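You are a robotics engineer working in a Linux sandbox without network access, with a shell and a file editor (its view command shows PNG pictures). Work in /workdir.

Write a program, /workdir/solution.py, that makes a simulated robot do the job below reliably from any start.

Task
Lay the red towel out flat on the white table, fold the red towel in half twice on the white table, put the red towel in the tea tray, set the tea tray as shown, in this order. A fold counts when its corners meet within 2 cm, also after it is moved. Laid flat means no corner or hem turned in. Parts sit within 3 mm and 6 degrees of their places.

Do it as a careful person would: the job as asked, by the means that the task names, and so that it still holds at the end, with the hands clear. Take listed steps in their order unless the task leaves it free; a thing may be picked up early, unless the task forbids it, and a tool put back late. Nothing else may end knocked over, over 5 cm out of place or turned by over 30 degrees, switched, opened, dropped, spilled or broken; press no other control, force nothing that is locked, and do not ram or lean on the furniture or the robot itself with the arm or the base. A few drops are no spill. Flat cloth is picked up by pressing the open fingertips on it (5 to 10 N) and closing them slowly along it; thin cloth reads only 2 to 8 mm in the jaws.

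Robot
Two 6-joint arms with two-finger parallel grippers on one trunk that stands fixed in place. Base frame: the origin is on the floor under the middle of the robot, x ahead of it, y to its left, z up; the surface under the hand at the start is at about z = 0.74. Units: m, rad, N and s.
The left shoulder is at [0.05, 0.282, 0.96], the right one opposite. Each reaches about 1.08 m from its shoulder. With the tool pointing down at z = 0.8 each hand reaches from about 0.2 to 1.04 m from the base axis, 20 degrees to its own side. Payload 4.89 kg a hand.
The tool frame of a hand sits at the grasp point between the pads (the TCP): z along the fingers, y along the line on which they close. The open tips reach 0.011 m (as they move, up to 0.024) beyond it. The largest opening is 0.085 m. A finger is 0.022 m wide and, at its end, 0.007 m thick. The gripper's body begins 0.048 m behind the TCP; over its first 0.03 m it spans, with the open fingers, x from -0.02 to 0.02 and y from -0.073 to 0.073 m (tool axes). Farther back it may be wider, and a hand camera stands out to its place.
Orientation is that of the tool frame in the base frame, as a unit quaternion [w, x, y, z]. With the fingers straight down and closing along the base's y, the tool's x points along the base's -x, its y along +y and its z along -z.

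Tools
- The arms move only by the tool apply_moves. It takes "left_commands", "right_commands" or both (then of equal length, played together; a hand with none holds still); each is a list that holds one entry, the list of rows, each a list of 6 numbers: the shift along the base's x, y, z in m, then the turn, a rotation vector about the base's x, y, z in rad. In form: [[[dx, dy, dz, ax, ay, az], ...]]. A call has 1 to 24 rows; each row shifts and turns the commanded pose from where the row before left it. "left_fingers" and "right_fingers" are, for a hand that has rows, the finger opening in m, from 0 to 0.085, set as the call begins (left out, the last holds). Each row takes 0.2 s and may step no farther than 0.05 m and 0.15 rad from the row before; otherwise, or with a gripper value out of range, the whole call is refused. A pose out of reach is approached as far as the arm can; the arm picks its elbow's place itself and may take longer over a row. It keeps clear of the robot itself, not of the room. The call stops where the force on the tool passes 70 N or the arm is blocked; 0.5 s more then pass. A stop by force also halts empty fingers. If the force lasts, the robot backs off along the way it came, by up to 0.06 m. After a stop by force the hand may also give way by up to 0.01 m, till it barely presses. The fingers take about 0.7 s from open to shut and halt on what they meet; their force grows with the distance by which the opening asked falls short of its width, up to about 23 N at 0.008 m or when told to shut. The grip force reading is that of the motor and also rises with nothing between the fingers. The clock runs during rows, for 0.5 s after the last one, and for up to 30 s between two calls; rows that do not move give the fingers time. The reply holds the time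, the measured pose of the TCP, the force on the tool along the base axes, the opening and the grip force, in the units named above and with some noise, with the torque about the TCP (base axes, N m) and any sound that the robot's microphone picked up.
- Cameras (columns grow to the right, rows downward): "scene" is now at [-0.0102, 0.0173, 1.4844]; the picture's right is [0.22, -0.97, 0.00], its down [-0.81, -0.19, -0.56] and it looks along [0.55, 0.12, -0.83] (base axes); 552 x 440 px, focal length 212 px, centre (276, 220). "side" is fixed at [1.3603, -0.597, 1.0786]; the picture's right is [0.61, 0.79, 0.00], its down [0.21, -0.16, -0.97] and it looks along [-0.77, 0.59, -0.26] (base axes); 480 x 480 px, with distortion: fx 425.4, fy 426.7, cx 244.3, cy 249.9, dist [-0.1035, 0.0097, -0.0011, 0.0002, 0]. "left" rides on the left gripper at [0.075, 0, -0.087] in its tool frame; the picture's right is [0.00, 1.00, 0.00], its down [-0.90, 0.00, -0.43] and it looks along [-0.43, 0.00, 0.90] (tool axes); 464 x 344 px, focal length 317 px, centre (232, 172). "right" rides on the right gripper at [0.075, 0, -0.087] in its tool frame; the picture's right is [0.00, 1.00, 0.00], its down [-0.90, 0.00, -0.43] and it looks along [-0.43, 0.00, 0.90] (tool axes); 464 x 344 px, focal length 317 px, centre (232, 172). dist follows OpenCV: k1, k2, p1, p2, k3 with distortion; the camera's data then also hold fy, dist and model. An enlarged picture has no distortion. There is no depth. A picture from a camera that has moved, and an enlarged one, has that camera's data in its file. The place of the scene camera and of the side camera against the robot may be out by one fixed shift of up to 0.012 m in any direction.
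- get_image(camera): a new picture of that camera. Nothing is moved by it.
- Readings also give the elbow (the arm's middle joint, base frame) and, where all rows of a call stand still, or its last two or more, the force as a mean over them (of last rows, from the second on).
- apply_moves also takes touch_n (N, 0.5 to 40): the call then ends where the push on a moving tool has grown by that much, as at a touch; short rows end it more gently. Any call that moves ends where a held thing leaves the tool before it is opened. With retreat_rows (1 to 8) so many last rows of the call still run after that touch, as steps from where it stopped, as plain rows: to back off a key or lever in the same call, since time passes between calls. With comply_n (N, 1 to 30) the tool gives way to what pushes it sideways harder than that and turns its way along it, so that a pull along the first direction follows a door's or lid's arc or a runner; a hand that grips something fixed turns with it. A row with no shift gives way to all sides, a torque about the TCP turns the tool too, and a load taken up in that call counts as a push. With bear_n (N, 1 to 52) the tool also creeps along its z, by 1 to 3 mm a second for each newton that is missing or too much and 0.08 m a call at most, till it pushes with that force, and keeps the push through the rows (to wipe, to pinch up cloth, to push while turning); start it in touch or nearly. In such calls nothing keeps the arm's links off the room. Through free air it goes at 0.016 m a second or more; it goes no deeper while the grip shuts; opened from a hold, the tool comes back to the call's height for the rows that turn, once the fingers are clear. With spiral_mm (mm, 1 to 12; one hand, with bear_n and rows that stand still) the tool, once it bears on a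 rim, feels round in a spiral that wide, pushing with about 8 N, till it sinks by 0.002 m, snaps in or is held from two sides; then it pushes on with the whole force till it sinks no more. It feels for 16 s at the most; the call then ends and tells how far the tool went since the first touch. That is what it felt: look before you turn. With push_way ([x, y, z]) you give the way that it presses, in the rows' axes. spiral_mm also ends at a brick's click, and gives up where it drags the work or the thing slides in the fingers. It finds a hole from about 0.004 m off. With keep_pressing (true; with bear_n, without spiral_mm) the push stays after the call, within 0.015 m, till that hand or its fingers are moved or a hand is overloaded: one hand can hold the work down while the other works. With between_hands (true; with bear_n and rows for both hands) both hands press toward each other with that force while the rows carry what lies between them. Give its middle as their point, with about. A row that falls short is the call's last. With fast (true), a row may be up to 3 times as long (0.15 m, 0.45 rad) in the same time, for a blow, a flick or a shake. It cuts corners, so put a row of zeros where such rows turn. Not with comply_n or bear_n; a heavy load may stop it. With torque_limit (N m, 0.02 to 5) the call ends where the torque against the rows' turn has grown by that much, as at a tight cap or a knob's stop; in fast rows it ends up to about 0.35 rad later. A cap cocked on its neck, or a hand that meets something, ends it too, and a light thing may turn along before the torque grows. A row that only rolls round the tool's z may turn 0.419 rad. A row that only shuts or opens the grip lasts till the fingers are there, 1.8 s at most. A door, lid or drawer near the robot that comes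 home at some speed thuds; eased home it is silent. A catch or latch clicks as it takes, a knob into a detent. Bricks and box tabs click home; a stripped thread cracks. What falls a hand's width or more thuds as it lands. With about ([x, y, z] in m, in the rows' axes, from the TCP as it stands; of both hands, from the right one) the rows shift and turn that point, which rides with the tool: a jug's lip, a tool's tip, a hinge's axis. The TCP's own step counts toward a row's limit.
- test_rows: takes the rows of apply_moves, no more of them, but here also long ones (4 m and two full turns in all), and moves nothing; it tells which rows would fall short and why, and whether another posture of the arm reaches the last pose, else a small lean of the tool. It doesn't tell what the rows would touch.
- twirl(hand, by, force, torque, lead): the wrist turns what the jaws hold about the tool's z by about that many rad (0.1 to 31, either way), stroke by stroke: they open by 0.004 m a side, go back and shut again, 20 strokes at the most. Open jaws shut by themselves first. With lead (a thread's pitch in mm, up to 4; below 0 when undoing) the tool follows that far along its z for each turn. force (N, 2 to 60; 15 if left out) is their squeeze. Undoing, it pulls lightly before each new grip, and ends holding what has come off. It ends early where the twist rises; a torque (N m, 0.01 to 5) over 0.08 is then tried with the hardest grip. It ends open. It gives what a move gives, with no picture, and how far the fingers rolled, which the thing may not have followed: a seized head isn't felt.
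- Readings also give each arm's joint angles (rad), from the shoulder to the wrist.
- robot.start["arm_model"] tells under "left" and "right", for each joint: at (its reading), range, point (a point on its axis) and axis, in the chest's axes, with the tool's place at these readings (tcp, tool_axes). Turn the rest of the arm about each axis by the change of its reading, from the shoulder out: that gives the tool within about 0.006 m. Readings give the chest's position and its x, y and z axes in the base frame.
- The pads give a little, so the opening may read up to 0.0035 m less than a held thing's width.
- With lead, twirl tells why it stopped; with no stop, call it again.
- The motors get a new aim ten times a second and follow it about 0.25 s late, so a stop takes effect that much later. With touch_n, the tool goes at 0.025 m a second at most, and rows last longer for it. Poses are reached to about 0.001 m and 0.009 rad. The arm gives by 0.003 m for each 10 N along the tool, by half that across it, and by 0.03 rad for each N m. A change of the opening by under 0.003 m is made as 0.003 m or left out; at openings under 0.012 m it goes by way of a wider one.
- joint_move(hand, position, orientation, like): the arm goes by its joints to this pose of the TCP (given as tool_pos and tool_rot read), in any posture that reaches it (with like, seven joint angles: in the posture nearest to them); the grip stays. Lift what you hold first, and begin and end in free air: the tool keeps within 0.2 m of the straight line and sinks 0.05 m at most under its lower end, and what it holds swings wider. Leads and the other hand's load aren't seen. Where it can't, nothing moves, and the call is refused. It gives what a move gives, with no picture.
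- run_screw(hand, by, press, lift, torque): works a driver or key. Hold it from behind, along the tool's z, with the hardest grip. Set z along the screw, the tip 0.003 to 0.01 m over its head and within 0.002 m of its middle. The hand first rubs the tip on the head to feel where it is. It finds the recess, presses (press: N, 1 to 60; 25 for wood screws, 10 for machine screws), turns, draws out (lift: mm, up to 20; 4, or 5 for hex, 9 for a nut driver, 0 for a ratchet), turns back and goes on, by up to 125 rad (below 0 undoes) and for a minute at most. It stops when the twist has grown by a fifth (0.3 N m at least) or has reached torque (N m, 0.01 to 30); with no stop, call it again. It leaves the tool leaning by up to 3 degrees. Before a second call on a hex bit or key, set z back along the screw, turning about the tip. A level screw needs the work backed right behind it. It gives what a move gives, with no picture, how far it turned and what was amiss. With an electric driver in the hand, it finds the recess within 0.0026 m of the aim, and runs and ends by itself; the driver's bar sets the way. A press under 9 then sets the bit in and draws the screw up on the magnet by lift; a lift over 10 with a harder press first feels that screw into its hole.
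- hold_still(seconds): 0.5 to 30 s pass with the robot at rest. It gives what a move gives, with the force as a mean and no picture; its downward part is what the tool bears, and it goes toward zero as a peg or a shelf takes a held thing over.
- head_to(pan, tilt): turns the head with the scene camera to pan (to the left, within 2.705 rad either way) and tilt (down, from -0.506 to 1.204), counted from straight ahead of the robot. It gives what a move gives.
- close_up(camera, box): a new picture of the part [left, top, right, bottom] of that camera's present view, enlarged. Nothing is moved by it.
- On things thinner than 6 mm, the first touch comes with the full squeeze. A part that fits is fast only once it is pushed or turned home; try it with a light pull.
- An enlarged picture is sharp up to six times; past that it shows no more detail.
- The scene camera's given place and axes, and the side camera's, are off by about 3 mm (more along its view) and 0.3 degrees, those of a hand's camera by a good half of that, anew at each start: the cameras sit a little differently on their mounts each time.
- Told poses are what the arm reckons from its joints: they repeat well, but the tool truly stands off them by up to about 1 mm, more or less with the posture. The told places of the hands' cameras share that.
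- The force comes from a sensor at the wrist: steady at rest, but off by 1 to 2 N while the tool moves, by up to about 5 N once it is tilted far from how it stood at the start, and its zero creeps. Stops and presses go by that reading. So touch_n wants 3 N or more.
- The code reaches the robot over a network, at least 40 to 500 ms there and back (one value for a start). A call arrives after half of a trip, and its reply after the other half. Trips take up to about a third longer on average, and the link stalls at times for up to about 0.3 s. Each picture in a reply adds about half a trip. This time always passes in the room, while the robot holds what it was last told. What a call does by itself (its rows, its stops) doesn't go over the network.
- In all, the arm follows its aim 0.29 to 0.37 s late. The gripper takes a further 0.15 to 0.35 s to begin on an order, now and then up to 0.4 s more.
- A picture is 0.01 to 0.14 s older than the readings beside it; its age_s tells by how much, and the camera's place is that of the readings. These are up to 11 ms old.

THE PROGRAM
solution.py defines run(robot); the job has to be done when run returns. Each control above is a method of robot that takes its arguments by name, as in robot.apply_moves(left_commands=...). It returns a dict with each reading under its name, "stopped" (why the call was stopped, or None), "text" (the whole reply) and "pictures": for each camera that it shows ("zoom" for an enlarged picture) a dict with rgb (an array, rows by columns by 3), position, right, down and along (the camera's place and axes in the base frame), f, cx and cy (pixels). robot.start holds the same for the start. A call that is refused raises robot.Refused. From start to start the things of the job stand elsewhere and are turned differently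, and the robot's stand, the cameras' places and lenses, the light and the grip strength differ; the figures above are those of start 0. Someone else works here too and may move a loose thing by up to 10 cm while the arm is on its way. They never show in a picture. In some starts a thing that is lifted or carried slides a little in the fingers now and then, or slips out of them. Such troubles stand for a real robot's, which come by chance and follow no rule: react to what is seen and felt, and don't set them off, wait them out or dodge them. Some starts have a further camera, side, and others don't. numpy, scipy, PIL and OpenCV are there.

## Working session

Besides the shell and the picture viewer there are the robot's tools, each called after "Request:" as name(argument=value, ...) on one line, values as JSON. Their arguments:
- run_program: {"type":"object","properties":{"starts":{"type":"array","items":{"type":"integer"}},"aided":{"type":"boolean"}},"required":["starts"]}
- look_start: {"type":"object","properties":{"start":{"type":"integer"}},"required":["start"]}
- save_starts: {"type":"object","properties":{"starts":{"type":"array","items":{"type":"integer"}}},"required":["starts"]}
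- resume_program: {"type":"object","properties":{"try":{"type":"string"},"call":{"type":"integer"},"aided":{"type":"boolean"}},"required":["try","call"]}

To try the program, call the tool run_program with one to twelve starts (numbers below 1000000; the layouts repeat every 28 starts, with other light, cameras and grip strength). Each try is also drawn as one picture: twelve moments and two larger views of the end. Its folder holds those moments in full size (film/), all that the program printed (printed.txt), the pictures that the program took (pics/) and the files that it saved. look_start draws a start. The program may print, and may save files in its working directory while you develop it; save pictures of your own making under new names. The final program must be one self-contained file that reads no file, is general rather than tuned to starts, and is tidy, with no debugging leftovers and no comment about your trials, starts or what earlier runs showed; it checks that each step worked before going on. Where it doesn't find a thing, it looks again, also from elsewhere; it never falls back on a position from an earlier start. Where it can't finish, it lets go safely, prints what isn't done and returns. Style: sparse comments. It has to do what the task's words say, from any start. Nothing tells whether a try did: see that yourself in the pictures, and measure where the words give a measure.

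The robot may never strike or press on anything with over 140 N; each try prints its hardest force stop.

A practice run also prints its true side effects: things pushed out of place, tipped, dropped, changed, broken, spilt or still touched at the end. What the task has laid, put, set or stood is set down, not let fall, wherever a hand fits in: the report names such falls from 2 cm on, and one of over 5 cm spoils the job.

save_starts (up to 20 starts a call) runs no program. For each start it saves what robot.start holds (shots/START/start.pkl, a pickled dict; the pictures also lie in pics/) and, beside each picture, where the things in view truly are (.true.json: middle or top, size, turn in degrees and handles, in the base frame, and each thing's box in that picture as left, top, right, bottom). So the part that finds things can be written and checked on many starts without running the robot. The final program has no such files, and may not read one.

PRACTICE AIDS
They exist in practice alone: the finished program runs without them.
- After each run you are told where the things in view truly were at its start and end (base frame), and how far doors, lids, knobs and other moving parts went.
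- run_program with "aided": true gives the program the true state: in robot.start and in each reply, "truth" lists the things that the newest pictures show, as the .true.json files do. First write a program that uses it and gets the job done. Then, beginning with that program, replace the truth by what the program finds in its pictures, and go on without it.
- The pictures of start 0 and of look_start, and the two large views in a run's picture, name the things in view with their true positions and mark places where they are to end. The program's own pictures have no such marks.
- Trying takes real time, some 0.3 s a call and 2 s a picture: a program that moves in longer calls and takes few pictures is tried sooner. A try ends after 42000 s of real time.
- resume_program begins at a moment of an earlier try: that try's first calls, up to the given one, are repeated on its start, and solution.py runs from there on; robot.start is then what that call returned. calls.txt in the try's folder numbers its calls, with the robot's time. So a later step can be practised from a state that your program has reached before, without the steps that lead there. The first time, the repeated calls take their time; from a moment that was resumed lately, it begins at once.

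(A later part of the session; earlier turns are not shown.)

View /workdir/v/m1.png

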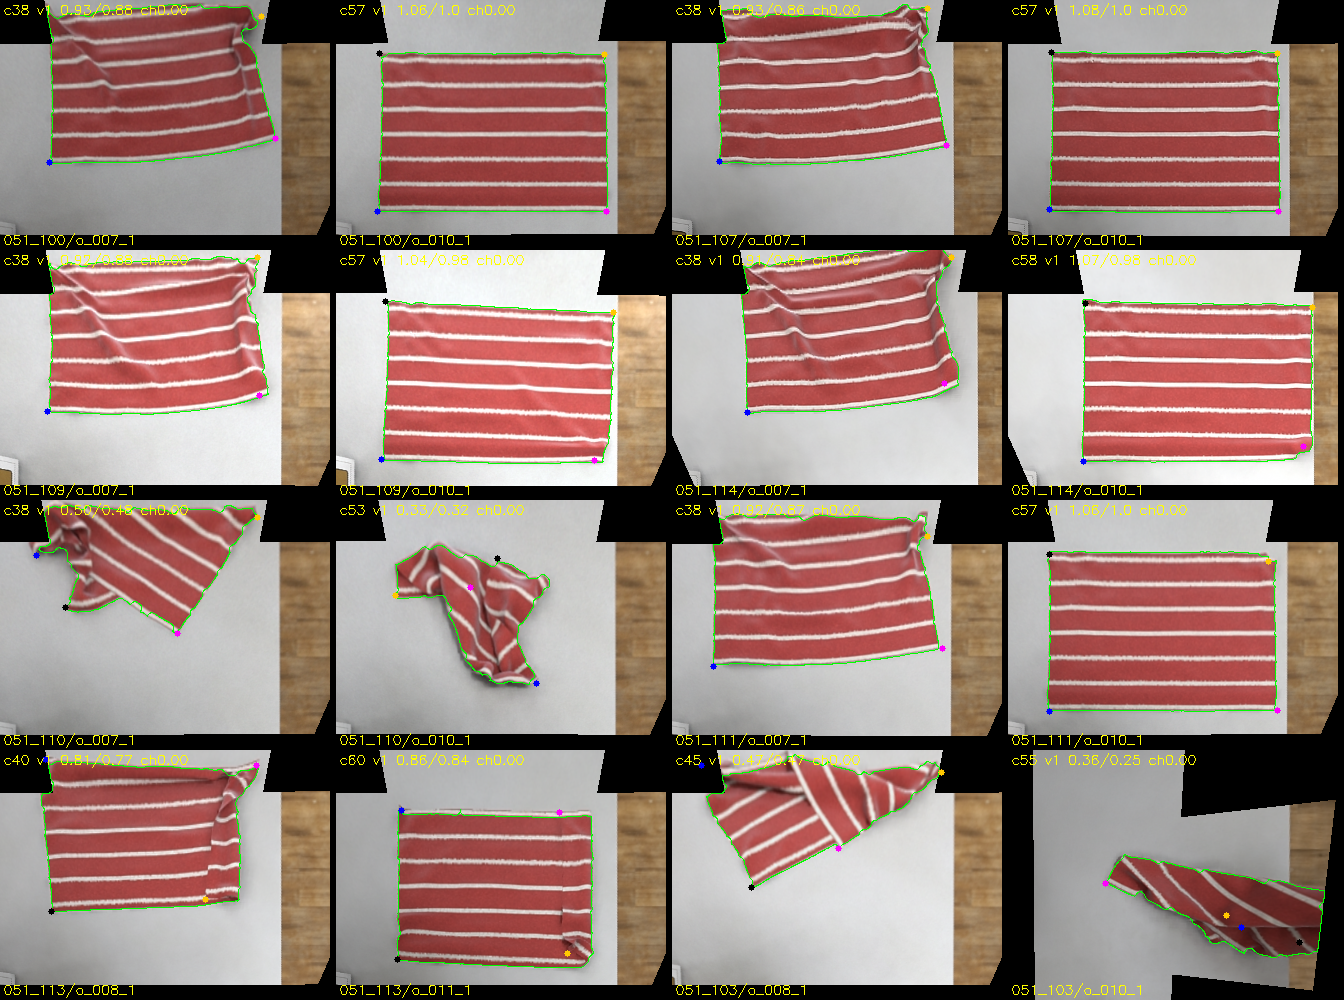

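```bash
cd /workdir && cat src/a_base.py src/b_arms.py
```

```text
"""Lay the red towel flat, fold it twice, put it in the tea tray and set the tray."""
from collections import namedtuple

import cv2
import numpy as np
from scipy import ndimage, optimize
from scipy.spatial.transform import Rotation

HANDS = ("left", "right")
SIDE = {"left": 1, "right": -1}
TABLE_Z = 0.74
CLOTH_Z = TABLE_Z + 0.002
OPEN = 0.085
TIP = 0.024  # shut fingertips beyond the TCP
DOWN = np.diag([-1.0, 1.0, -1.0])
X, Y = np.eye(2)


class Trouble(Exception):
    """A step did not work."""


def turn(x=0.0, y=0.0, z=0.0):
    return Rotation.from_rotvec([x, y, z]).as_matrix()


def unit(v):
    return np.asarray(v, float) / max(np.linalg.norm(v), 1e-9)


def heading(angle):
    return np.array([np.cos(angle), np.sin(angle)])


def bearing(v):
    return float(np.arctan2(v[1], v[0]))


def left_of(v):
    return np.array([-v[1], v[0]])


def wrap(angle):
    return (angle + np.pi) % (2 * np.pi) - np.pi


def dist(a, b):
    return float(np.linalg.norm(np.subtract(a, b)))


def disc(radius):
    r = int(round(radius))
    return (np.hypot(*np.mgrid[-r:r + 1, -r:r + 1]) <= r + 0.3).astype(np.uint8)


class View:
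    """A hand-camera picture with its geometry."""

    def __init__(self, picture, opening=OPEN):
        self.rgb = self.balanced(np.asarray(picture["rgb"], np.float32))
        self.origin = np.asarray(picture["position"], float)
        self.axes = np.array([picture["right"], picture["down"], picture["along"]], float)
        self.f = picture["f"]
        self.centre = np.array([picture["cx"], picture["cy"]]) - 0.5
        rows, cols = np.indices(self.rgb.shape[:2])
        below, beside = (rows - self.centre[1]) / self.f, abs(cols - self.centre[0]) / self.f
        above_fingers = below < 0.05 + 8 * opening ** 2
        self.clear = (above_fingers | (beside < 4 * opening - 0.025)).astype(np.float32)

    @staticmethod
    def balanced(rgb):
        """The picture with the colour cast of the table taken out."""
        px = rgb.reshape(-1, 3)
        top, low = px.max(1), px.min(1)
        grey = px[(top - low < 0.22 * top) & (top > 90) & (top < 250)]
        if len(grey) < 500:
            return rgb
        cast = np.median(grey / grey.mean(1, keepdims=True), axis=0)
        clipped = np.clip((rgb.min(2, keepdims=True) - 235) / 20, 0, 1)
        return (rgb / (cast + (1 - cast) * clipped)).astype(np.float32)

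    def project(self, points):
        d = (np.asarray(points, float) - self.origin) @ self.axes.T
        return self.centre + self.f * d[..., :2] / np.maximum(d[..., 2:], 1e-3)

    def sample(self, image, points):
        uv = self.project(points).astype(np.float32)
        flat = uv.reshape(-1, uv.shape[-2], 2)
        got = cv2.remap(image, flat[..., 0], flat[..., 1], cv2.INTER_LINEAR)
        return got.reshape(uv.shape[:-1] + image.shape[2:])

    def sees(self, points):
        return self.sample(self.clear, points) > 0.99


class Grid:
    """Square cells on a level plane; rows run along x and columns along y."""

    def __init__(self, low, high, step):
        self.low, self.step = np.asarray(low, float), step
        self.x = np.arange(low[0], high[0], step)
        self.y = np.arange(low[1], high[1], step)

    def points(self, z):
        x, y = np.meshgrid(self.x, self.y, indexing="ij")
        return np.stack([x, y, np.full_like(x, z)], -1)

    def place(self, cells):
        return self.low + self.step * np.asarray(cells, float)

    def at(self, image, xy):
        cells = np.moveaxis((np.asarray(xy) - self.low) / self.step, -1, 0)
        return ndimage.map_coordinates(image.astype(np.float32), cells, order=1)


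# ---------------------------------------------------------------- arms

def pose(xy, z, yaw=0.0, lean=(0.0, 0.0)):
    """Place of the shut fingertips, the way the camera faces, and the way the fingertips lean."""
    return np.array([xy[0], xy[1], z, yaw, lean[0], lean[1]], float)


def shifted(p, xy=(0.0, 0.0), z=0.0):
    return p + pose(xy, z)


def rotation(p):
    return turn(x=p[5], y=-p[4]) @ turn(z=p[3]) @ DOWN


def tcp(p):
    return p[:3] - TIP * rotation(p)[:, 2]


def arm_span(hand, p):
    """How far the arm's two long links stretch for a pose, and their bearing."""
    along = rotation(p)[:, 2]
    wrist = tcp(p) - 0.242 * along - [0.06, 0.42 * SIDE[hand], 0.96]
    pan = bearing(wrist) + SIDE[hand] * np.arcsin(min(1, 0.134 / np.linalg.norm(wrist[:2])))
    joint = wrist - 0.1 * unit(np.cross(along, [-np.sin(pan), np.cos(pan), 0]))
    return np.hypot(joint[:2] @ heading(pan), joint[2]), pan


def in_reach(hand, p):
    return arm_span(hand, p)[0] < 0.803


def can_roll(hand, p):
    return abs(arm_span(hand, p)[1] - p[3]) < 2.9


def eased(hand, p, away=None):
    """The pose, leaned outward as far as the arm needs to reach it."""
    if away is None:
        away = unit([p[0], max(0.0, p[1] - 0.42 * SIDE[hand])])
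    options = [p + pose((0, 0), 0, lean=more * away) for more in np.arange(0, 1.3 - p[4], 0.03)]
    return next((q for q in options if in_reach(hand, q)),
                min(options, key=lambda q: arm_span(hand, q)[0]))


def viewpoint(hand, at, height, yaw=0.0, least=-0.25):
    """A pose whose camera, at a height over the table, looks as steeply down on a place as reach allows."""
    for lean in np.arange(least, 0.8, 0.05):
        back = height * np.tan(0.25 + lean) - 0.111 * np.sin(lean) - 0.075 * np.cos(lean)
        p = pose(at - back * heading(yaw), TABLE_Z + height - 0.111 * np.cos(lean) + 0.075 * np.sin(lean),
                 yaw, lean * heading(yaw))
        if in_reach(hand, p):
            break
    return p


class Arms:
    def __init__(self, robot):
        self.robot = robot
        self.now = dict(robot.start)

    def call(self, tool, **args):
        try:
            reply = getattr(self.robot, tool)(**args)
        except self.robot.Refused as refusal:
            raise Trouble(f"{tool} was refused: {refusal}") from refusal
        self.now.update(reply)
        return reply

    def width(self, hand):
        return self.now[hand + "_grip_width"]

    def force(self, hand):
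        return np.array(self.now[hand + "_contact_force"])

    def pose(self, hand):
        w, x, y, z = self.now[hand + "_tool_rot"]
        axes = Rotation.from_quat([x, y, z, w]).as_matrix()
        tips = np.array(self.now[hand + "_tool_pos"]) + TIP * axes[:, 2]
        lean = unit(axes[:2, 2]) * np.arctan2(np.linalg.norm(axes[:2, 2]), -axes[2, 2])
        yaw = bearing((turn(x=lean[1], y=-lean[0]).T @ axes @ DOWN)[:, 0])
        joints = self.now[hand + "_joint angles"]
        rolled = SIDE[hand] * (joints[-1] - joints[0])
        return pose(tips, tips[2], rolled + wrap(yaw - rolled), lean)

    def look(self, hand):
        return View(self.call("get_image", camera=hand)["pictures"][hand], self.width(hand))

    def rows(self, paths, speed):
        """Rows that take the hands through their poses in step."""
        trails = {hand: [self.pose(hand)] for hand in paths}
        for k in range(max(len(path) for path in paths.values())):
            legs = {hand: (trails[hand][-1], eased(hand, path[min(k, len(path) - 1)]))
                    for hand, path in paths.items()}
            count = 1
            for a, b in legs.values():
                way, swing = dist(a[:3], b[:3]), dist(a[3:], b[3:])
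                count = max(count, way / (0.2 * speed), (way + TIP * swing) / 0.049, swing / 0.135)
            for hand, (a, b) in legs.items():
                trails[hand] += list(np.linspace(a, b, int(np.ceil(count)) + 1)[1:])
        rows = {}
        for hand, trail in trails.items():
            turns = Rotation.from_matrix([rotation(p) for p in trail])
            steps = np.diff([tcp(p) for p in trail], axis=0)
            rows[hand] = np.hstack([steps, (turns[1:] * turns[:-1].inv()).as_rotvec()]).tolist()
        return rows, {hand: trail[-1] for hand, trail in trails.items()}

    def play(self, rows, fingers=None, **options):
        """Run rows; tells why they were stopped, if they were."""
        for first in range(0, max(map(len, rows.values())), 24):
            args = {hand + "_commands": [part[first:first + 24]] for hand, part in rows.items()}
            if fingers is not None:
                args.update({hand + "_fingers": float(fingers) for hand in rows})
            stopped = self.call("apply_moves", **args, **options)["stopped"]
            if stopped:
                return stopped
        return None

    def move(self, paths, speed=0.25, fingers=None, rest=0):
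        paths = {hand: np.atleast_2d(path) for hand, path in paths.items()}
        rows, ends = self.rows(paths, speed)
        stopped = self.play({hand: part + [[0.0] * 6] * rest for hand, part in rows.items()}, fingers)
        if stopped:
            raise Trouble(stopped)
        for hand, end in ends.items():
            if dist(self.pose(hand)[:3], end[:3]) > 0.025:
                raise Trouble(f"the {hand} hand fell short")

    def feel(self, hand, goal, newtons):
        """Creep toward a pose; tells whether something resisted on the way."""
        rows, _ = self.rows({hand: [goal]}, 0.05)
        stopped = self.play(rows, touch_n=newtons)
        if stopped and "left the tool" in stopped:
            raise Trouble(stopped)
        return bool(stopped)

    def grip(self, hands, opening, rows=4, **options):
        self.play({hand: [[0.0] * 6] * rows for hand in hands}, opening, **options)

    def shift(self, hands, xy=(0.0, 0.0), z=0.0, **options):
        self.move({hand: shifted(self.pose(hand), xy, z) for hand in hands}, **options)

    def travel(self, goals, height, **options):
        """Go to poses by way of a safe height."""
        paths = {}
        for hand, goal in goals.items():
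            here = self.pose(hand)
            paths[hand] = [shifted(p, z=max(0.0, height - p[2])) for p in (here, goal)] + [goal]
        self.move(paths, **options)
```

```bash
cd /workdir && cat src/c_outline.py src/d_towel.py
```

```text
# ---------------------------------------------------------------- seeing the towel

LONG, SHORT = 0.455, 0.312
TOP = Grid((0.2, -0.5), (1.3, 0.5), 0.001)
Corner = namedtuple("Corner", "at inward angle")


def redness(view):
    r, g, b = np.moveaxis(cv2.GaussianBlur(view.rgb, (0, 0), 0.6), 2, 0)
    return (r - g - 1.5 * abs(g - b)) / (r + 25) * (r > 45)


def closed(mask):
    return cv2.morphologyEx(mask.astype(np.uint8), cv2.MORPH_CLOSE, disc(8)) > 0


def largest(mask):
    labels, count = ndimage.label(mask)
    if not count:
        return mask
    return ndimage.binary_fill_holes(labels == np.bincount(labels[mask]).argmax())


def sides(frame):
    return np.linalg.norm(frame - np.roll(frame, -1, 0), axis=1)


def bisector(frame, k):
    """The way into a frame from one of its corners."""
    return unit(unit(frame[k - 1] - frame[k]) + unit(frame[(k + 1) % 4] - frame[k]))


class Shape:
    """A patch of the table's grid."""

    def __init__(self, mask, name):
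        self.mask = largest(mask)
        self.area = self.mask.sum() * TOP.step ** 2
        if self.area < 0.003:
            raise Trouble(f"the {name} is not in sight")
        contours, _ = cv2.findContours(self.mask.astype(np.uint8), cv2.RETR_EXTERNAL,
                                       cv2.CHAIN_APPROX_NONE)
        self.cells = contours[0][:, 0, ::-1]
        self.rim = TOP.place(self.cells)
        self.middle = TOP.place(np.argwhere(self.mask).mean(0))

    def frame(self):
        """The corners of the straight-sided figure that fits the rim, from near right anticlockwise."""
        box = cv2.boxPoints(cv2.minAreaRect(self.rim.astype(np.float32))).astype(float)
        box = np.array(sorted(box, key=lambda p: bearing(p - box.mean(0))))
        lines = []
        for a, b in zip(box, np.roll(box, -1, 0)):
            way = unit(b - a)
            along, off = (self.rim - a) @ way / dist(a, b), (self.rim - a) @ left_of(way)
            side = self.rim[(abs(along - 0.5) < 0.42) & (off < 0.035)]
            if len(side) < 20:
                return box
            line = cv2.fitLine(side.astype(np.float32) * 500, cv2.DIST_HUBER, 0, 0.01, 0.001).ravel()
            lines.append((left_of(line[:2]), left_of(line[:2]) @ line[2:] / 500))
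        return np.array([np.linalg.solve([m, n], [p, q])
                         for (m, p), (n, q) in zip(lines[-1:] + lines, lines)], float)

    def dents(self, frame):
        """For each corner of the frame, how far the cloth falls short of the frame's sides around it."""
        gap = cv2.distanceTransform((~self.mask).astype(np.uint8), cv2.DIST_L2, 5) * TOP.step
        return np.array([max(TOP.at(gap, np.linspace(frame[k], (frame[k] + frame[j % 4]) / 2, 80)).max()
                             for j in (k - 1, k + 1)) for k in range(4)])


class Outline(Shape):
    """The towel's shape on the table; a later view overrides an earlier one where it sees."""

    def __init__(self, views, z=CLOTH_Z):
        self.views = list(views)
        points = TOP.points(z)
        self.red = np.zeros(points.shape[:2], np.float32)
        hems = np.zeros_like(self.red)
        self.seen = np.zeros(self.red.shape, bool)
        self.changed = 0.0
        for view in self.views:
            image = np.maximum(redness(view), 0)
            thin = cv2.morphologyEx(image, cv2.MORPH_TOPHAT, disc(3))
            sees, red = view.sees(points), view.sample(image, points)
            old, new = (closed(part > 0.24) & sees & self.seen for part in (self.red, red))
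            self.changed = (old ^ new).sum() / max((old | new).sum(), 3000)
            self.red[sees], hems[sees] = red[sees], view.sample(thin, points)[sees]
            self.seen |= sees
        solid = largest(closed(cv2.morphologyEx((self.red > 0.24).astype(np.uint8), cv2.MORPH_OPEN, disc(2))))
        near = cv2.dilate(solid.astype(np.uint8), disc(12)) > 0
        # The outer stripes are as white as the table; only a thin red hem bounds them.
        super().__init__(closed(near & ((self.red > 0.24) | (hems > 0.045))), "towel")

    def spread(self):
        """The frame that the towel would fill if it lay flat."""
        half = np.array([SHORT, LONG]) / 2

        def misfit(p):
            beyond = (abs((self.rim[::6] - p[:2]) @ turn(z=p[2])[:2, :2]) - half).max(1)
            return beyond * (1 + 2 * (beyond > 0))

        frame = self.frame()
        start = [*frame.mean(0), bearing(frame[1] + frame[2] - frame[0] - frame[3])]
        p = optimize.least_squares(misfit, start, loss="soft_l1", f_scale=0.002).x
        return p[:2] + (half * [[-1, -1], [1, -1], [1, 1], [-1, 1]]) @ turn(z=p[2])[:2, :2].T

    def corners(self, radius=35, widest=2.3):
        """Points of the rim with little cloth around them."""
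        kernel = disc(radius).astype(np.float32)
        share = cv2.filter2D(self.mask.astype(np.float32), -1, kernel / kernel.sum())
        angles = 2 * np.pi * share[tuple(self.cells.T)]
        offsets = np.argwhere(kernel) - radius
        found = []
        for k in np.argsort(angles):
            if angles[k] > widest:
                break
            if all(dist(self.rim[k], other.at) > 0.04 for other in found):
                around = tuple(np.clip(self.cells[k] + offsets, 0, np.array(self.mask.shape) - 1).T)
                if self.seen[around].mean() > 0.8:
                    found.append(Corner(self.rim[k], unit(offsets[self.mask[around]].mean(0)), angles[k]))
        return found

    def along_stripes(self, points, way):
        """The share of points where the stripes run the given way."""
        inner = cv2.erode(self.mask.astype(np.uint8), disc(4))
        across, along = (inner * ndimage.gaussian_filter(self.red, 1.5, order=order)
                         for order in ((1, 0), (0, 1)))
        ahead, aside = (TOP.at(cv2.blur((across * v[0] + along * v[1]) ** 2, (41, 41)), points)
                        for v in (way, left_of(way)))
        return float(np.mean((aside > 3.5 * ahead) & (TOP.at(self.mask, points) > 0.5)))


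# ---------------------------------------------------------------- handling the towel

Pinch = namedtuple("Pinch", "opening inset skew twist")  # skew and twist turn place and hand off the bisector
DIAGONAL = Pinch(0.048, 0.058, 0.0, 0.0)  # well inside, since a sharply bent tip stays hooked
SQUARE = Pinch(0.042, 0.037, 0.22, -np.pi / 4)
ROUNDS = 10
HELD = 0.0014  # least opening with cloth in the jaws
# Height of the hand and its distance from the free end, as shares of the trailing length.
DRAPE = [(1.07, 0.0), (1.0, 0.0), (0.9, 0.2), (0.7, 0.48), (0.5, 0.69), (0.3, 0.85), (0.15, 0.93), (0.0, 1.0)]


def drape(end, way, length, drag):
    """Poses that lower hanging cloth so that its free end is trailed and never pushed."""
    return [shifted(end, -way * (length * (1 - out) + drag * up), length * up) for up, out in DRAPE]


def table_edge(view):
    """The y of the table's right edge."""
    grid = Grid((0.66, -0.5), (0.95, 0.0), 0.002)
    points = grid.points(TABLE_Z)
    rgb = view.sample(view.rgb, points)
    white = (rgb.max(2) - rgb.min(2) < 0.12 * rgb.max(2)) & (rgb.min(2) > 60) & view.sees(points)
    white = ndimage.binary_opening(white, np.ones((5, 3)))
    rows = white.any(1)
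    if rows.mean() < 0.3:
        raise Trouble("the table is not in sight")
    return float(np.percentile(grid.y[white[rows].argmax(1)], 25))


class Towel:
    def __init__(self, arms):
        self.arms = arms
        self.edge = None  # y of the table's right edge
        self.mid = None  # y of the middle of the spread towel
        self.near = 0.68  # x from where on the table is free
        self.held_side = 0  # the hem that was last in the hands: 1 far, -1 near

    def park(self):
        return pose((0.6, 0.27), 1.09)

    def survey(self):
        y = -0.06 if self.mid is None else self.mid
        self.arms.travel({"left": self.park(), "right": pose((0.65, y), 1.14, lean=(0.2, 0))},
                         0.9, fingers=OPEN, rest=1)
        view = self.arms.look("right")
        if self.mid is None:
            self.edge = table_edge(view)
            self.mid = self.edge + LONG / 2 + 0.022
        return Outline([view])

    def inspect(self, shape):
        """A sharper outline, each hand looking down on its own side."""
        spots = {}
        for hand in HANDS:
            y = self.mid + SIDE[hand] * 0.165
            spots[hand] = pose((min(shape.middle[0] - 0.02, 0.82), y), 1.02, -SIDE[hand] * np.pi / 2,
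                               (0.2, SIDE[hand] * 0.1))
        self.arms.travel(spots, 0.9, fingers=OPEN, rest=1)
        return Outline(shape.views + [self.arms.look(hand) for hand in HANDS])

    def touch_pose(self, hand, at, facing):
        """A pose with both fingertips level on the cloth, closing across the way it faces."""
        crowded = hand == "left" and at[1] > self.mid + 0.1
        liked = np.array([0.0, 0.25 if crowded else 0.0])
        options = []
        for swerve in (0, -0.2, 0.2, -0.45, 0.45, -0.8, 0.8):
            for flip in (0, -np.pi, np.pi, -2 * np.pi, 2 * np.pi):
                yaw = bearing(facing) + swerve + flip
                for lean in np.arange(-0.45, 0.46, 0.05):
                    p = pose(at, CLOTH_Z, yaw, lean * heading(yaw))
                    options.append((dist(p[4:], liked) + 1.5 * abs(swerve) + 0.4 * abs(np.sin(flip / 2)), p))
        options.sort(key=lambda option: option[0])
        for _, p in options:
            if can_roll(hand, p) and in_reach(hand, p):
                return p
        return eased(hand, next(p for _, p in options if can_roll(hand, p)))

    def pinch(self, spots, opening, newtons):
        """Pinch up the cloth at each spot; tells which hands hold some."""
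        arms = self.arms
        short_by = 0.013 * (opening / OPEN) ** 2
        arms.move({hand: [shifted(p, z=0.04), shifted(p, z=0.003 - short_by)]
                   for hand, p in spots.items()}, speed=0.12, fingers=opening)
        arms.grip(spots, opening, 4, bear_n=newtons)
        arms.grip(spots, 0.0, 4, bear_n=newtons)
        arms.play({hand: [[0, 0, 0.012, 0, 0, 0]] * 2 for hand in spots})
        return [hand for hand in spots if arms.width(hand) > HELD + 0.0004]

    def take(self, corners, shape, how):
        """Take a corner in each of the given hands."""
        corners = dict(corners)

        def spots():
            return {hand: self.touch_pose(hand, c.at + how.inset * heading(bearing(c.inward) + SIDE[hand] * how.skew),
                                          heading(bearing(c.inward) + SIDE[hand] * how.twist))
                    for hand, c in corners.items()}

        for _ in range(3):
            self.arms.travel({hand: shifted(p, z=0.12) for hand, p in spots().items()},
                             0.88, fingers=OPEN, rest=1)
            for hand, expected in corners.items():
                close = Outline(shape.views + [self.arms.look(hand)])
                near = [c for c in close.corners(widest=3.0) if dist(c.at, expected.at) < 0.05]
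                if not near:
                    raise Trouble("a corner is not where it was")
                corners[hand] = min(near, key=lambda c: c.angle + 20 * dist(c.at, expected.at))
            for hand in self.pinch(spots(), how.opening, 8):
                del corners[hand]
            if not corners:
                return
            self.arms.grip(corners, how.opening, 2)
            how = how._replace(opening=how.opening + 0.006, inset=how.inset + 0.004)
        raise Trouble("a corner could not be pinched")

    def holding(self, hands):
        if any(self.arms.width(hand) < HELD for hand in hands):
            raise Trouble("the towel slipped out of the fingers")

    def carry(self, paths, speed=0.15, **options):
        self.arms.move(paths, speed, **options)
        self.holding(paths)

    def stretch(self, x, z, yaws, most):
        """Lift the towel in both hands and draw it taut; tells the gap between the hands."""
        arms = self.arms
        gap = min(dist(arms.pose("left")[:3], arms.pose("right")[:3]), most) - 0.015
        left = self.mid + 0.2
        self.carry({"left": pose((x, left), z, yaws["left"], (0, 0.15)),
                    "right": pose((x, left - gap), z, yaws["right"])}, rest=2)
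        taut = arms.feel("right", shifted(arms.pose("right"), (gap - most) * Y), 3.0)
        self.holding(HANDS)
        return dist(*(arms.pose(hand)[:2] for hand in HANDS)) - 0.006 * taut

    def trail(self, ends, way, length, drag):
        """Draw the held hem taut and trail the towel onto the table, the hands ending about their poses."""
        start = ends["left"][0] - way * (length + drag)
        gap = self.stretch(np.clip(start, self.near + 0.06, 0.88), CLOTH_Z + SHORT + 0.01,
                           {hand: p[3] for hand, p in ends.items()}, LONG - 0.03)
        paths = {hand: drape(shifted(p, SIDE[hand] * gap / 2 * Y), way * X, length, drag)
                 for hand, p in ends.items()}
        self.carry({hand: path[0] for hand, path in paths.items()}, rest=3)
        self.carry(paths, 0.13)

    def lay_by_far_hem(self):
        length = SHORT - 0.016 - 0.7 * DIAGONAL.inset
        self.trail({hand: pose((1.03, self.mid + 0.012), CLOTH_Z + 0.008, SIDE[hand] * -2.2,
                               (0.3, 0.1 * (hand == "left"))) for hand in HANDS}, 1, length, 1.05 - self.near - length)
        self.arms.grip(HANDS, 0.03, 3)
        self.arms.shift(HANDS, 0.02 * X, 0.07)

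    def lay_by_near_hem(self):
        arms, opening = self.arms, SQUARE.opening
        pull, back = opening / 2 + 0.015, 0.016
        self.trail({hand: pose((self.near + 0.03 + pull - back, self.mid), CLOTH_Z + 0.017, -SIDE[hand] * np.pi / 2,
                               (0, 0.2 * (hand == "left"))) for hand in HANDS}, -1, SHORT - 0.04, 0.08)
        arms.shift(HANDS, back * X, -0.014, speed=0.05)
        for part in (0.0, 0.6, 1.0):
            arms.grip(HANDS, part * opening, 3, bear_n=6)
        arms.play({hand: [[-pull / 4, 0.001 * SIDE[hand], 0, 0, 0, 0]] * 4 for hand in HANDS}, bear_n=4)
        arms.shift(HANDS, z=0.07)

    def lay_by_hem(self, corners, shape, side):
        if side > 0:
            self.take(corners, shape, DIAGONAL)
            self.lay_by_far_hem()
        else:
            self.take(corners, shape, SQUARE)
            self.lay_by_near_hem()
        self.held_side = side

    def left_view(self):
        self.arms.travel({"left": pose((0.77, self.mid + 0.14), 1.07, -np.pi / 2, (0.1, 0.08))},
                         0.9, fingers=OPEN, rest=1)
        return Outline([self.arms.look("left")])

    def best_hem(self, shape, corners, least=0.45):
        """Two corners with a long hem lying on top between them, and the side that the hem is on."""
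        best, best_score = None, 0.0
        for left in corners:
            for right in corners:
                length, way = dist(left.at, right.at), unit(left.at - right.at)
                if not 0.34 < length < LONG + 0.03 or way[1] < 0.5 or max(left.at[0], right.at[0]) > 1.1:
                    continue
                line = np.linspace(right.at, left.at, 21)[3:-2]
                for side in (1, -1):
                    inward = side * left_of(way)
                    bare = np.mean(TOP.at(shape.mask, line - 0.04 * inward) < 0.5)
                    score = min(shape.along_stripes(line + 0.035 * inward, way), bare + 0.45)
                    score -= sum(0.25 * max(0.0, c.angle - 1.7) for c in (left, right)) + 1.5 * max(0, 0.43 - length)
                    rank = score + 0.5 * (side != self.held_side)
                    if score > least and rank > best_score:
                        best, best_score = ({"left": left, "right": right}, side), rank
        return best

    def open_out(self, shape, hint):
        """From a heap: take a corner, then the one opposite, till a long hem lies bare."""
        arms = self.arms
        tips = shape.corners(widest=3.0)
        self.take({"right": min(tips, key=lambda c: c.angle - 6 * dist(c.at, shape.middle)
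                                + 12 * max(0, c.at[0] - 0.95, c.at[1] - 0.1, self.mid - 0.23 - c.at[1])
                                - (hint is not None and dist(c.at, hint) < 0.06))}, shape, DIAGONAL)
        path = drape(pose((0.70, self.mid - 0.45), CLOTH_Z, 0.8), unit((-0.2, -1)), 0.544 - DIAGONAL.inset, 0.12)[:5]
        self.carry({"right": [shifted(arms.pose("right"), z=0.2), path[0]]}, 0.22, rest=3)
        self.carry({"right": path}, 0.18)
        shape, tried, across = self.left_view(), None, 0.548 - 2 * DIAGONAL.inset
        for _ in range(3):
            held = arms.pose("right")[:2]
            tips = [c for c in shape.corners(widest=2.7) if c.at[1] > held[1] + 0.15]
            if not tips:
                break
            self.take({"left": max(tips, key=lambda c: dist(c.at, held) - 0.04 * c.angle
                                   - 0.1 * (tried is not None and dist(c.at, tried) < 0.08))}, shape, DIAGONAL)
            gap = self.stretch(0.88, CLOTH_Z + 0.28, {"left": -np.pi / 2, "right": np.pi / 2}, across)
            end = np.array([self.near + 0.05, self.mid + across / 2 - 0.03])
            ends = {"left": pose(end, CLOTH_Z + 0.01, -np.pi / 2, (0, 0.2)),
                    "right": pose(end - gap * Y, CLOTH_Z + 0.02, np.pi / 2)}
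            self.carry({hand: drape(p, -X, 0.24, 0.04) for hand, p in ends.items()})
            arms.grip(["left"], 0.05, 3)
            tried = end if gap < across - 0.01 else None
            shape = self.left_view()
            in_hand = Corner(ends["right"][:2] - (DIAGONAL.inset - 0.01) * Y, Y, 0.0)
            hem = self.best_hem(shape, [c for c in shape.corners(widest=2.6)
                                        if dist(c.at, in_hand.at) > 0.12] + [in_hand], 0.2)
            if hem:
                corners, way = hem
                if corners["right"] is in_hand:
                    del corners["right"]
                else:
                    arms.grip(["right"], 0.05, 3)
                return self.lay_by_hem(corners, shape, way)
        raise Trouble("no long hem came to lie bare")

    def is_flat(self, shape):
        frame = shape.frame()
        full = sides(frame)[0::2].min() > SHORT - 0.012 and sides(frame)[1::2].min() > LONG - 0.015
        return full and shape.dents(frame).max() < 0.008

    def untuck(self, hand, corner, inward, depth):
        """Lift the cloth behind a tucked corner and set it down so that the tip trails out."""
        arms, facing = self.arms, left_of(inward)
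        spot = self.touch_pose(hand, corner + np.clip(2 * depth + 0.05, 0.072, 0.11) * inward,
                               facing * np.sign(facing[1]) * -SIDE[hand])
        arms.travel({hand: shifted(spot, z=0.1)}, 0.88, fingers=0.04)
        self.pinch({hand: spot}, 0.04, 8)
        arms.move({hand: [shifted(spot, z=0.05), shifted(spot, 0.02 * inward, 0.03),
                          shifted(spot, 0.03 * inward, 0.004)]}, 0.06)
        arms.grip([hand], 0.03, 3)
        arms.shift([hand], z=0.06)

    def smooth(self, shape, k):
        """Press on two opposite tips and draw them out to their places."""
        arms, frame = self.arms, shape.spread()
        spots, pulls = {}, {}
        for hand, j in zip(HANDS, (k % 2 + 2, k % 2)):
            inward = bisector(frame, j)
            tip = shape.rim[np.argmin(shape.rim @ inward + 0.2 * np.linalg.norm(shape.rim - frame[j], axis=1))]
            at = tip + 0.013 * inward
            at[1] = max(at[1], self.edge + 0.008)
            spots[hand] = eased(hand, pose(at, CLOTH_Z + 0.001, -SIDE[hand] * np.pi / 2, (0, 0.2 * (hand == "left"))))
            pulls[hand] = frame[j] - tip - 0.005 * inward
            pulls[hand][1] = max(pulls[hand][1], self.edge + 0.004 - at[1])
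        spots = {hand: eased(hand, shifted(p, pulls[hand] + 0.005 * X)) - pose(pulls[hand] + 0.005 * X, 0)
                 for hand, p in spots.items()}
        arms.travel({hand: shifted(p, z=0.03) for hand, p in spots.items()}, 0.86, fingers=0.0)
        arms.move(spots, 0.08)
        arms.grip(HANDS, 0.0, 3, bear_n=4)
        count = 2 + int(max(map(np.linalg.norm, pulls.values())) / 0.008)
        arms.play({hand: [[*(pull / count), 0, 0, 0, 0]] * count for hand, pull in pulls.items()}, bear_n=4)
        arms.shift(HANDS, z=0.07)

    def touch_up(self, shape):
        """Mend the corners of the spread towel one at a time, as long as they are not far off."""
        last = None
        for _ in range(5):
            frame = shape.spread()
            dents = shape.dents(frame)
            if self.is_flat(shape) or dents.max() > 0.075:
                break
            depths = [((shape.rim - frame[k]) @ bisector(frame, k)).min() for k in range(4)]
            k = int(np.argmax(dents + depths))
            sharp = any(dist(c.at, frame[k]) < depths[k] + 0.025 for c in shape.corners(15, 1.8))
            if k == last or not sharp:
                self.untuck("left" if k > 1 else "right", frame[k], bisector(frame, k), depths[k])
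                shape = self.inspect(self.survey())
            self.smooth(shape, k)
            shape, last = self.inspect(self.survey()), k
        return shape

    def let_go(self):
        """Bring whatever cloth is held down to the table and open the hands."""
        arms = self.arms
        hands = [hand for hand in HANDS if HELD < arms.width(hand) < 0.016]
        for hand in set(HANDS) - set(hands):
            arms.travel({hand: pose((0.6, 0.3 * SIDE[hand]), 1.09)}, 0.9, fingers=OPEN)
        if not hands:
            return None
        gap = min(dist(*(arms.pose(hand)[:2] for hand in HANDS)), 0.4) if len(hands) == 2 else 0.0
        paths = {}
        for hand in hands:
            here = arms.pose(hand)
            end = pose((self.near + 0.06, self.mid + SIDE[hand] * gap / 2), CLOTH_Z + 0.01, here[3])
            paths[hand] = [shifted(here, z=0.03)] + drape(end, -X, 0.26, 0.0)
        arms.move(paths, 0.18)
        arms.grip(hands, 0.05, 3)
        return arms.pose(hands[0])[:2]

    def lay_flat(self):
        hint = None
        for _ in range(ROUNDS):
            try:
                shape = self.survey()
                if shape.area > 0.85 * LONG * SHORT and self.held_side < 0:
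                    shape = self.touch_up(self.inspect(shape))
                    if self.is_flat(shape):
                        return shape
                hem = self.best_hem(shape, shape.corners(widest=2.6))
                if hem:
                    self.lay_by_hem(hem[0], shape, hem[1])
                else:
                    self.open_out(shape, hint)
                hint = None
            except Trouble as trouble:
                print("Trying again:", trouble)
                hint = self.let_go()
        raise Trouble("the towel does not lie flat")
```

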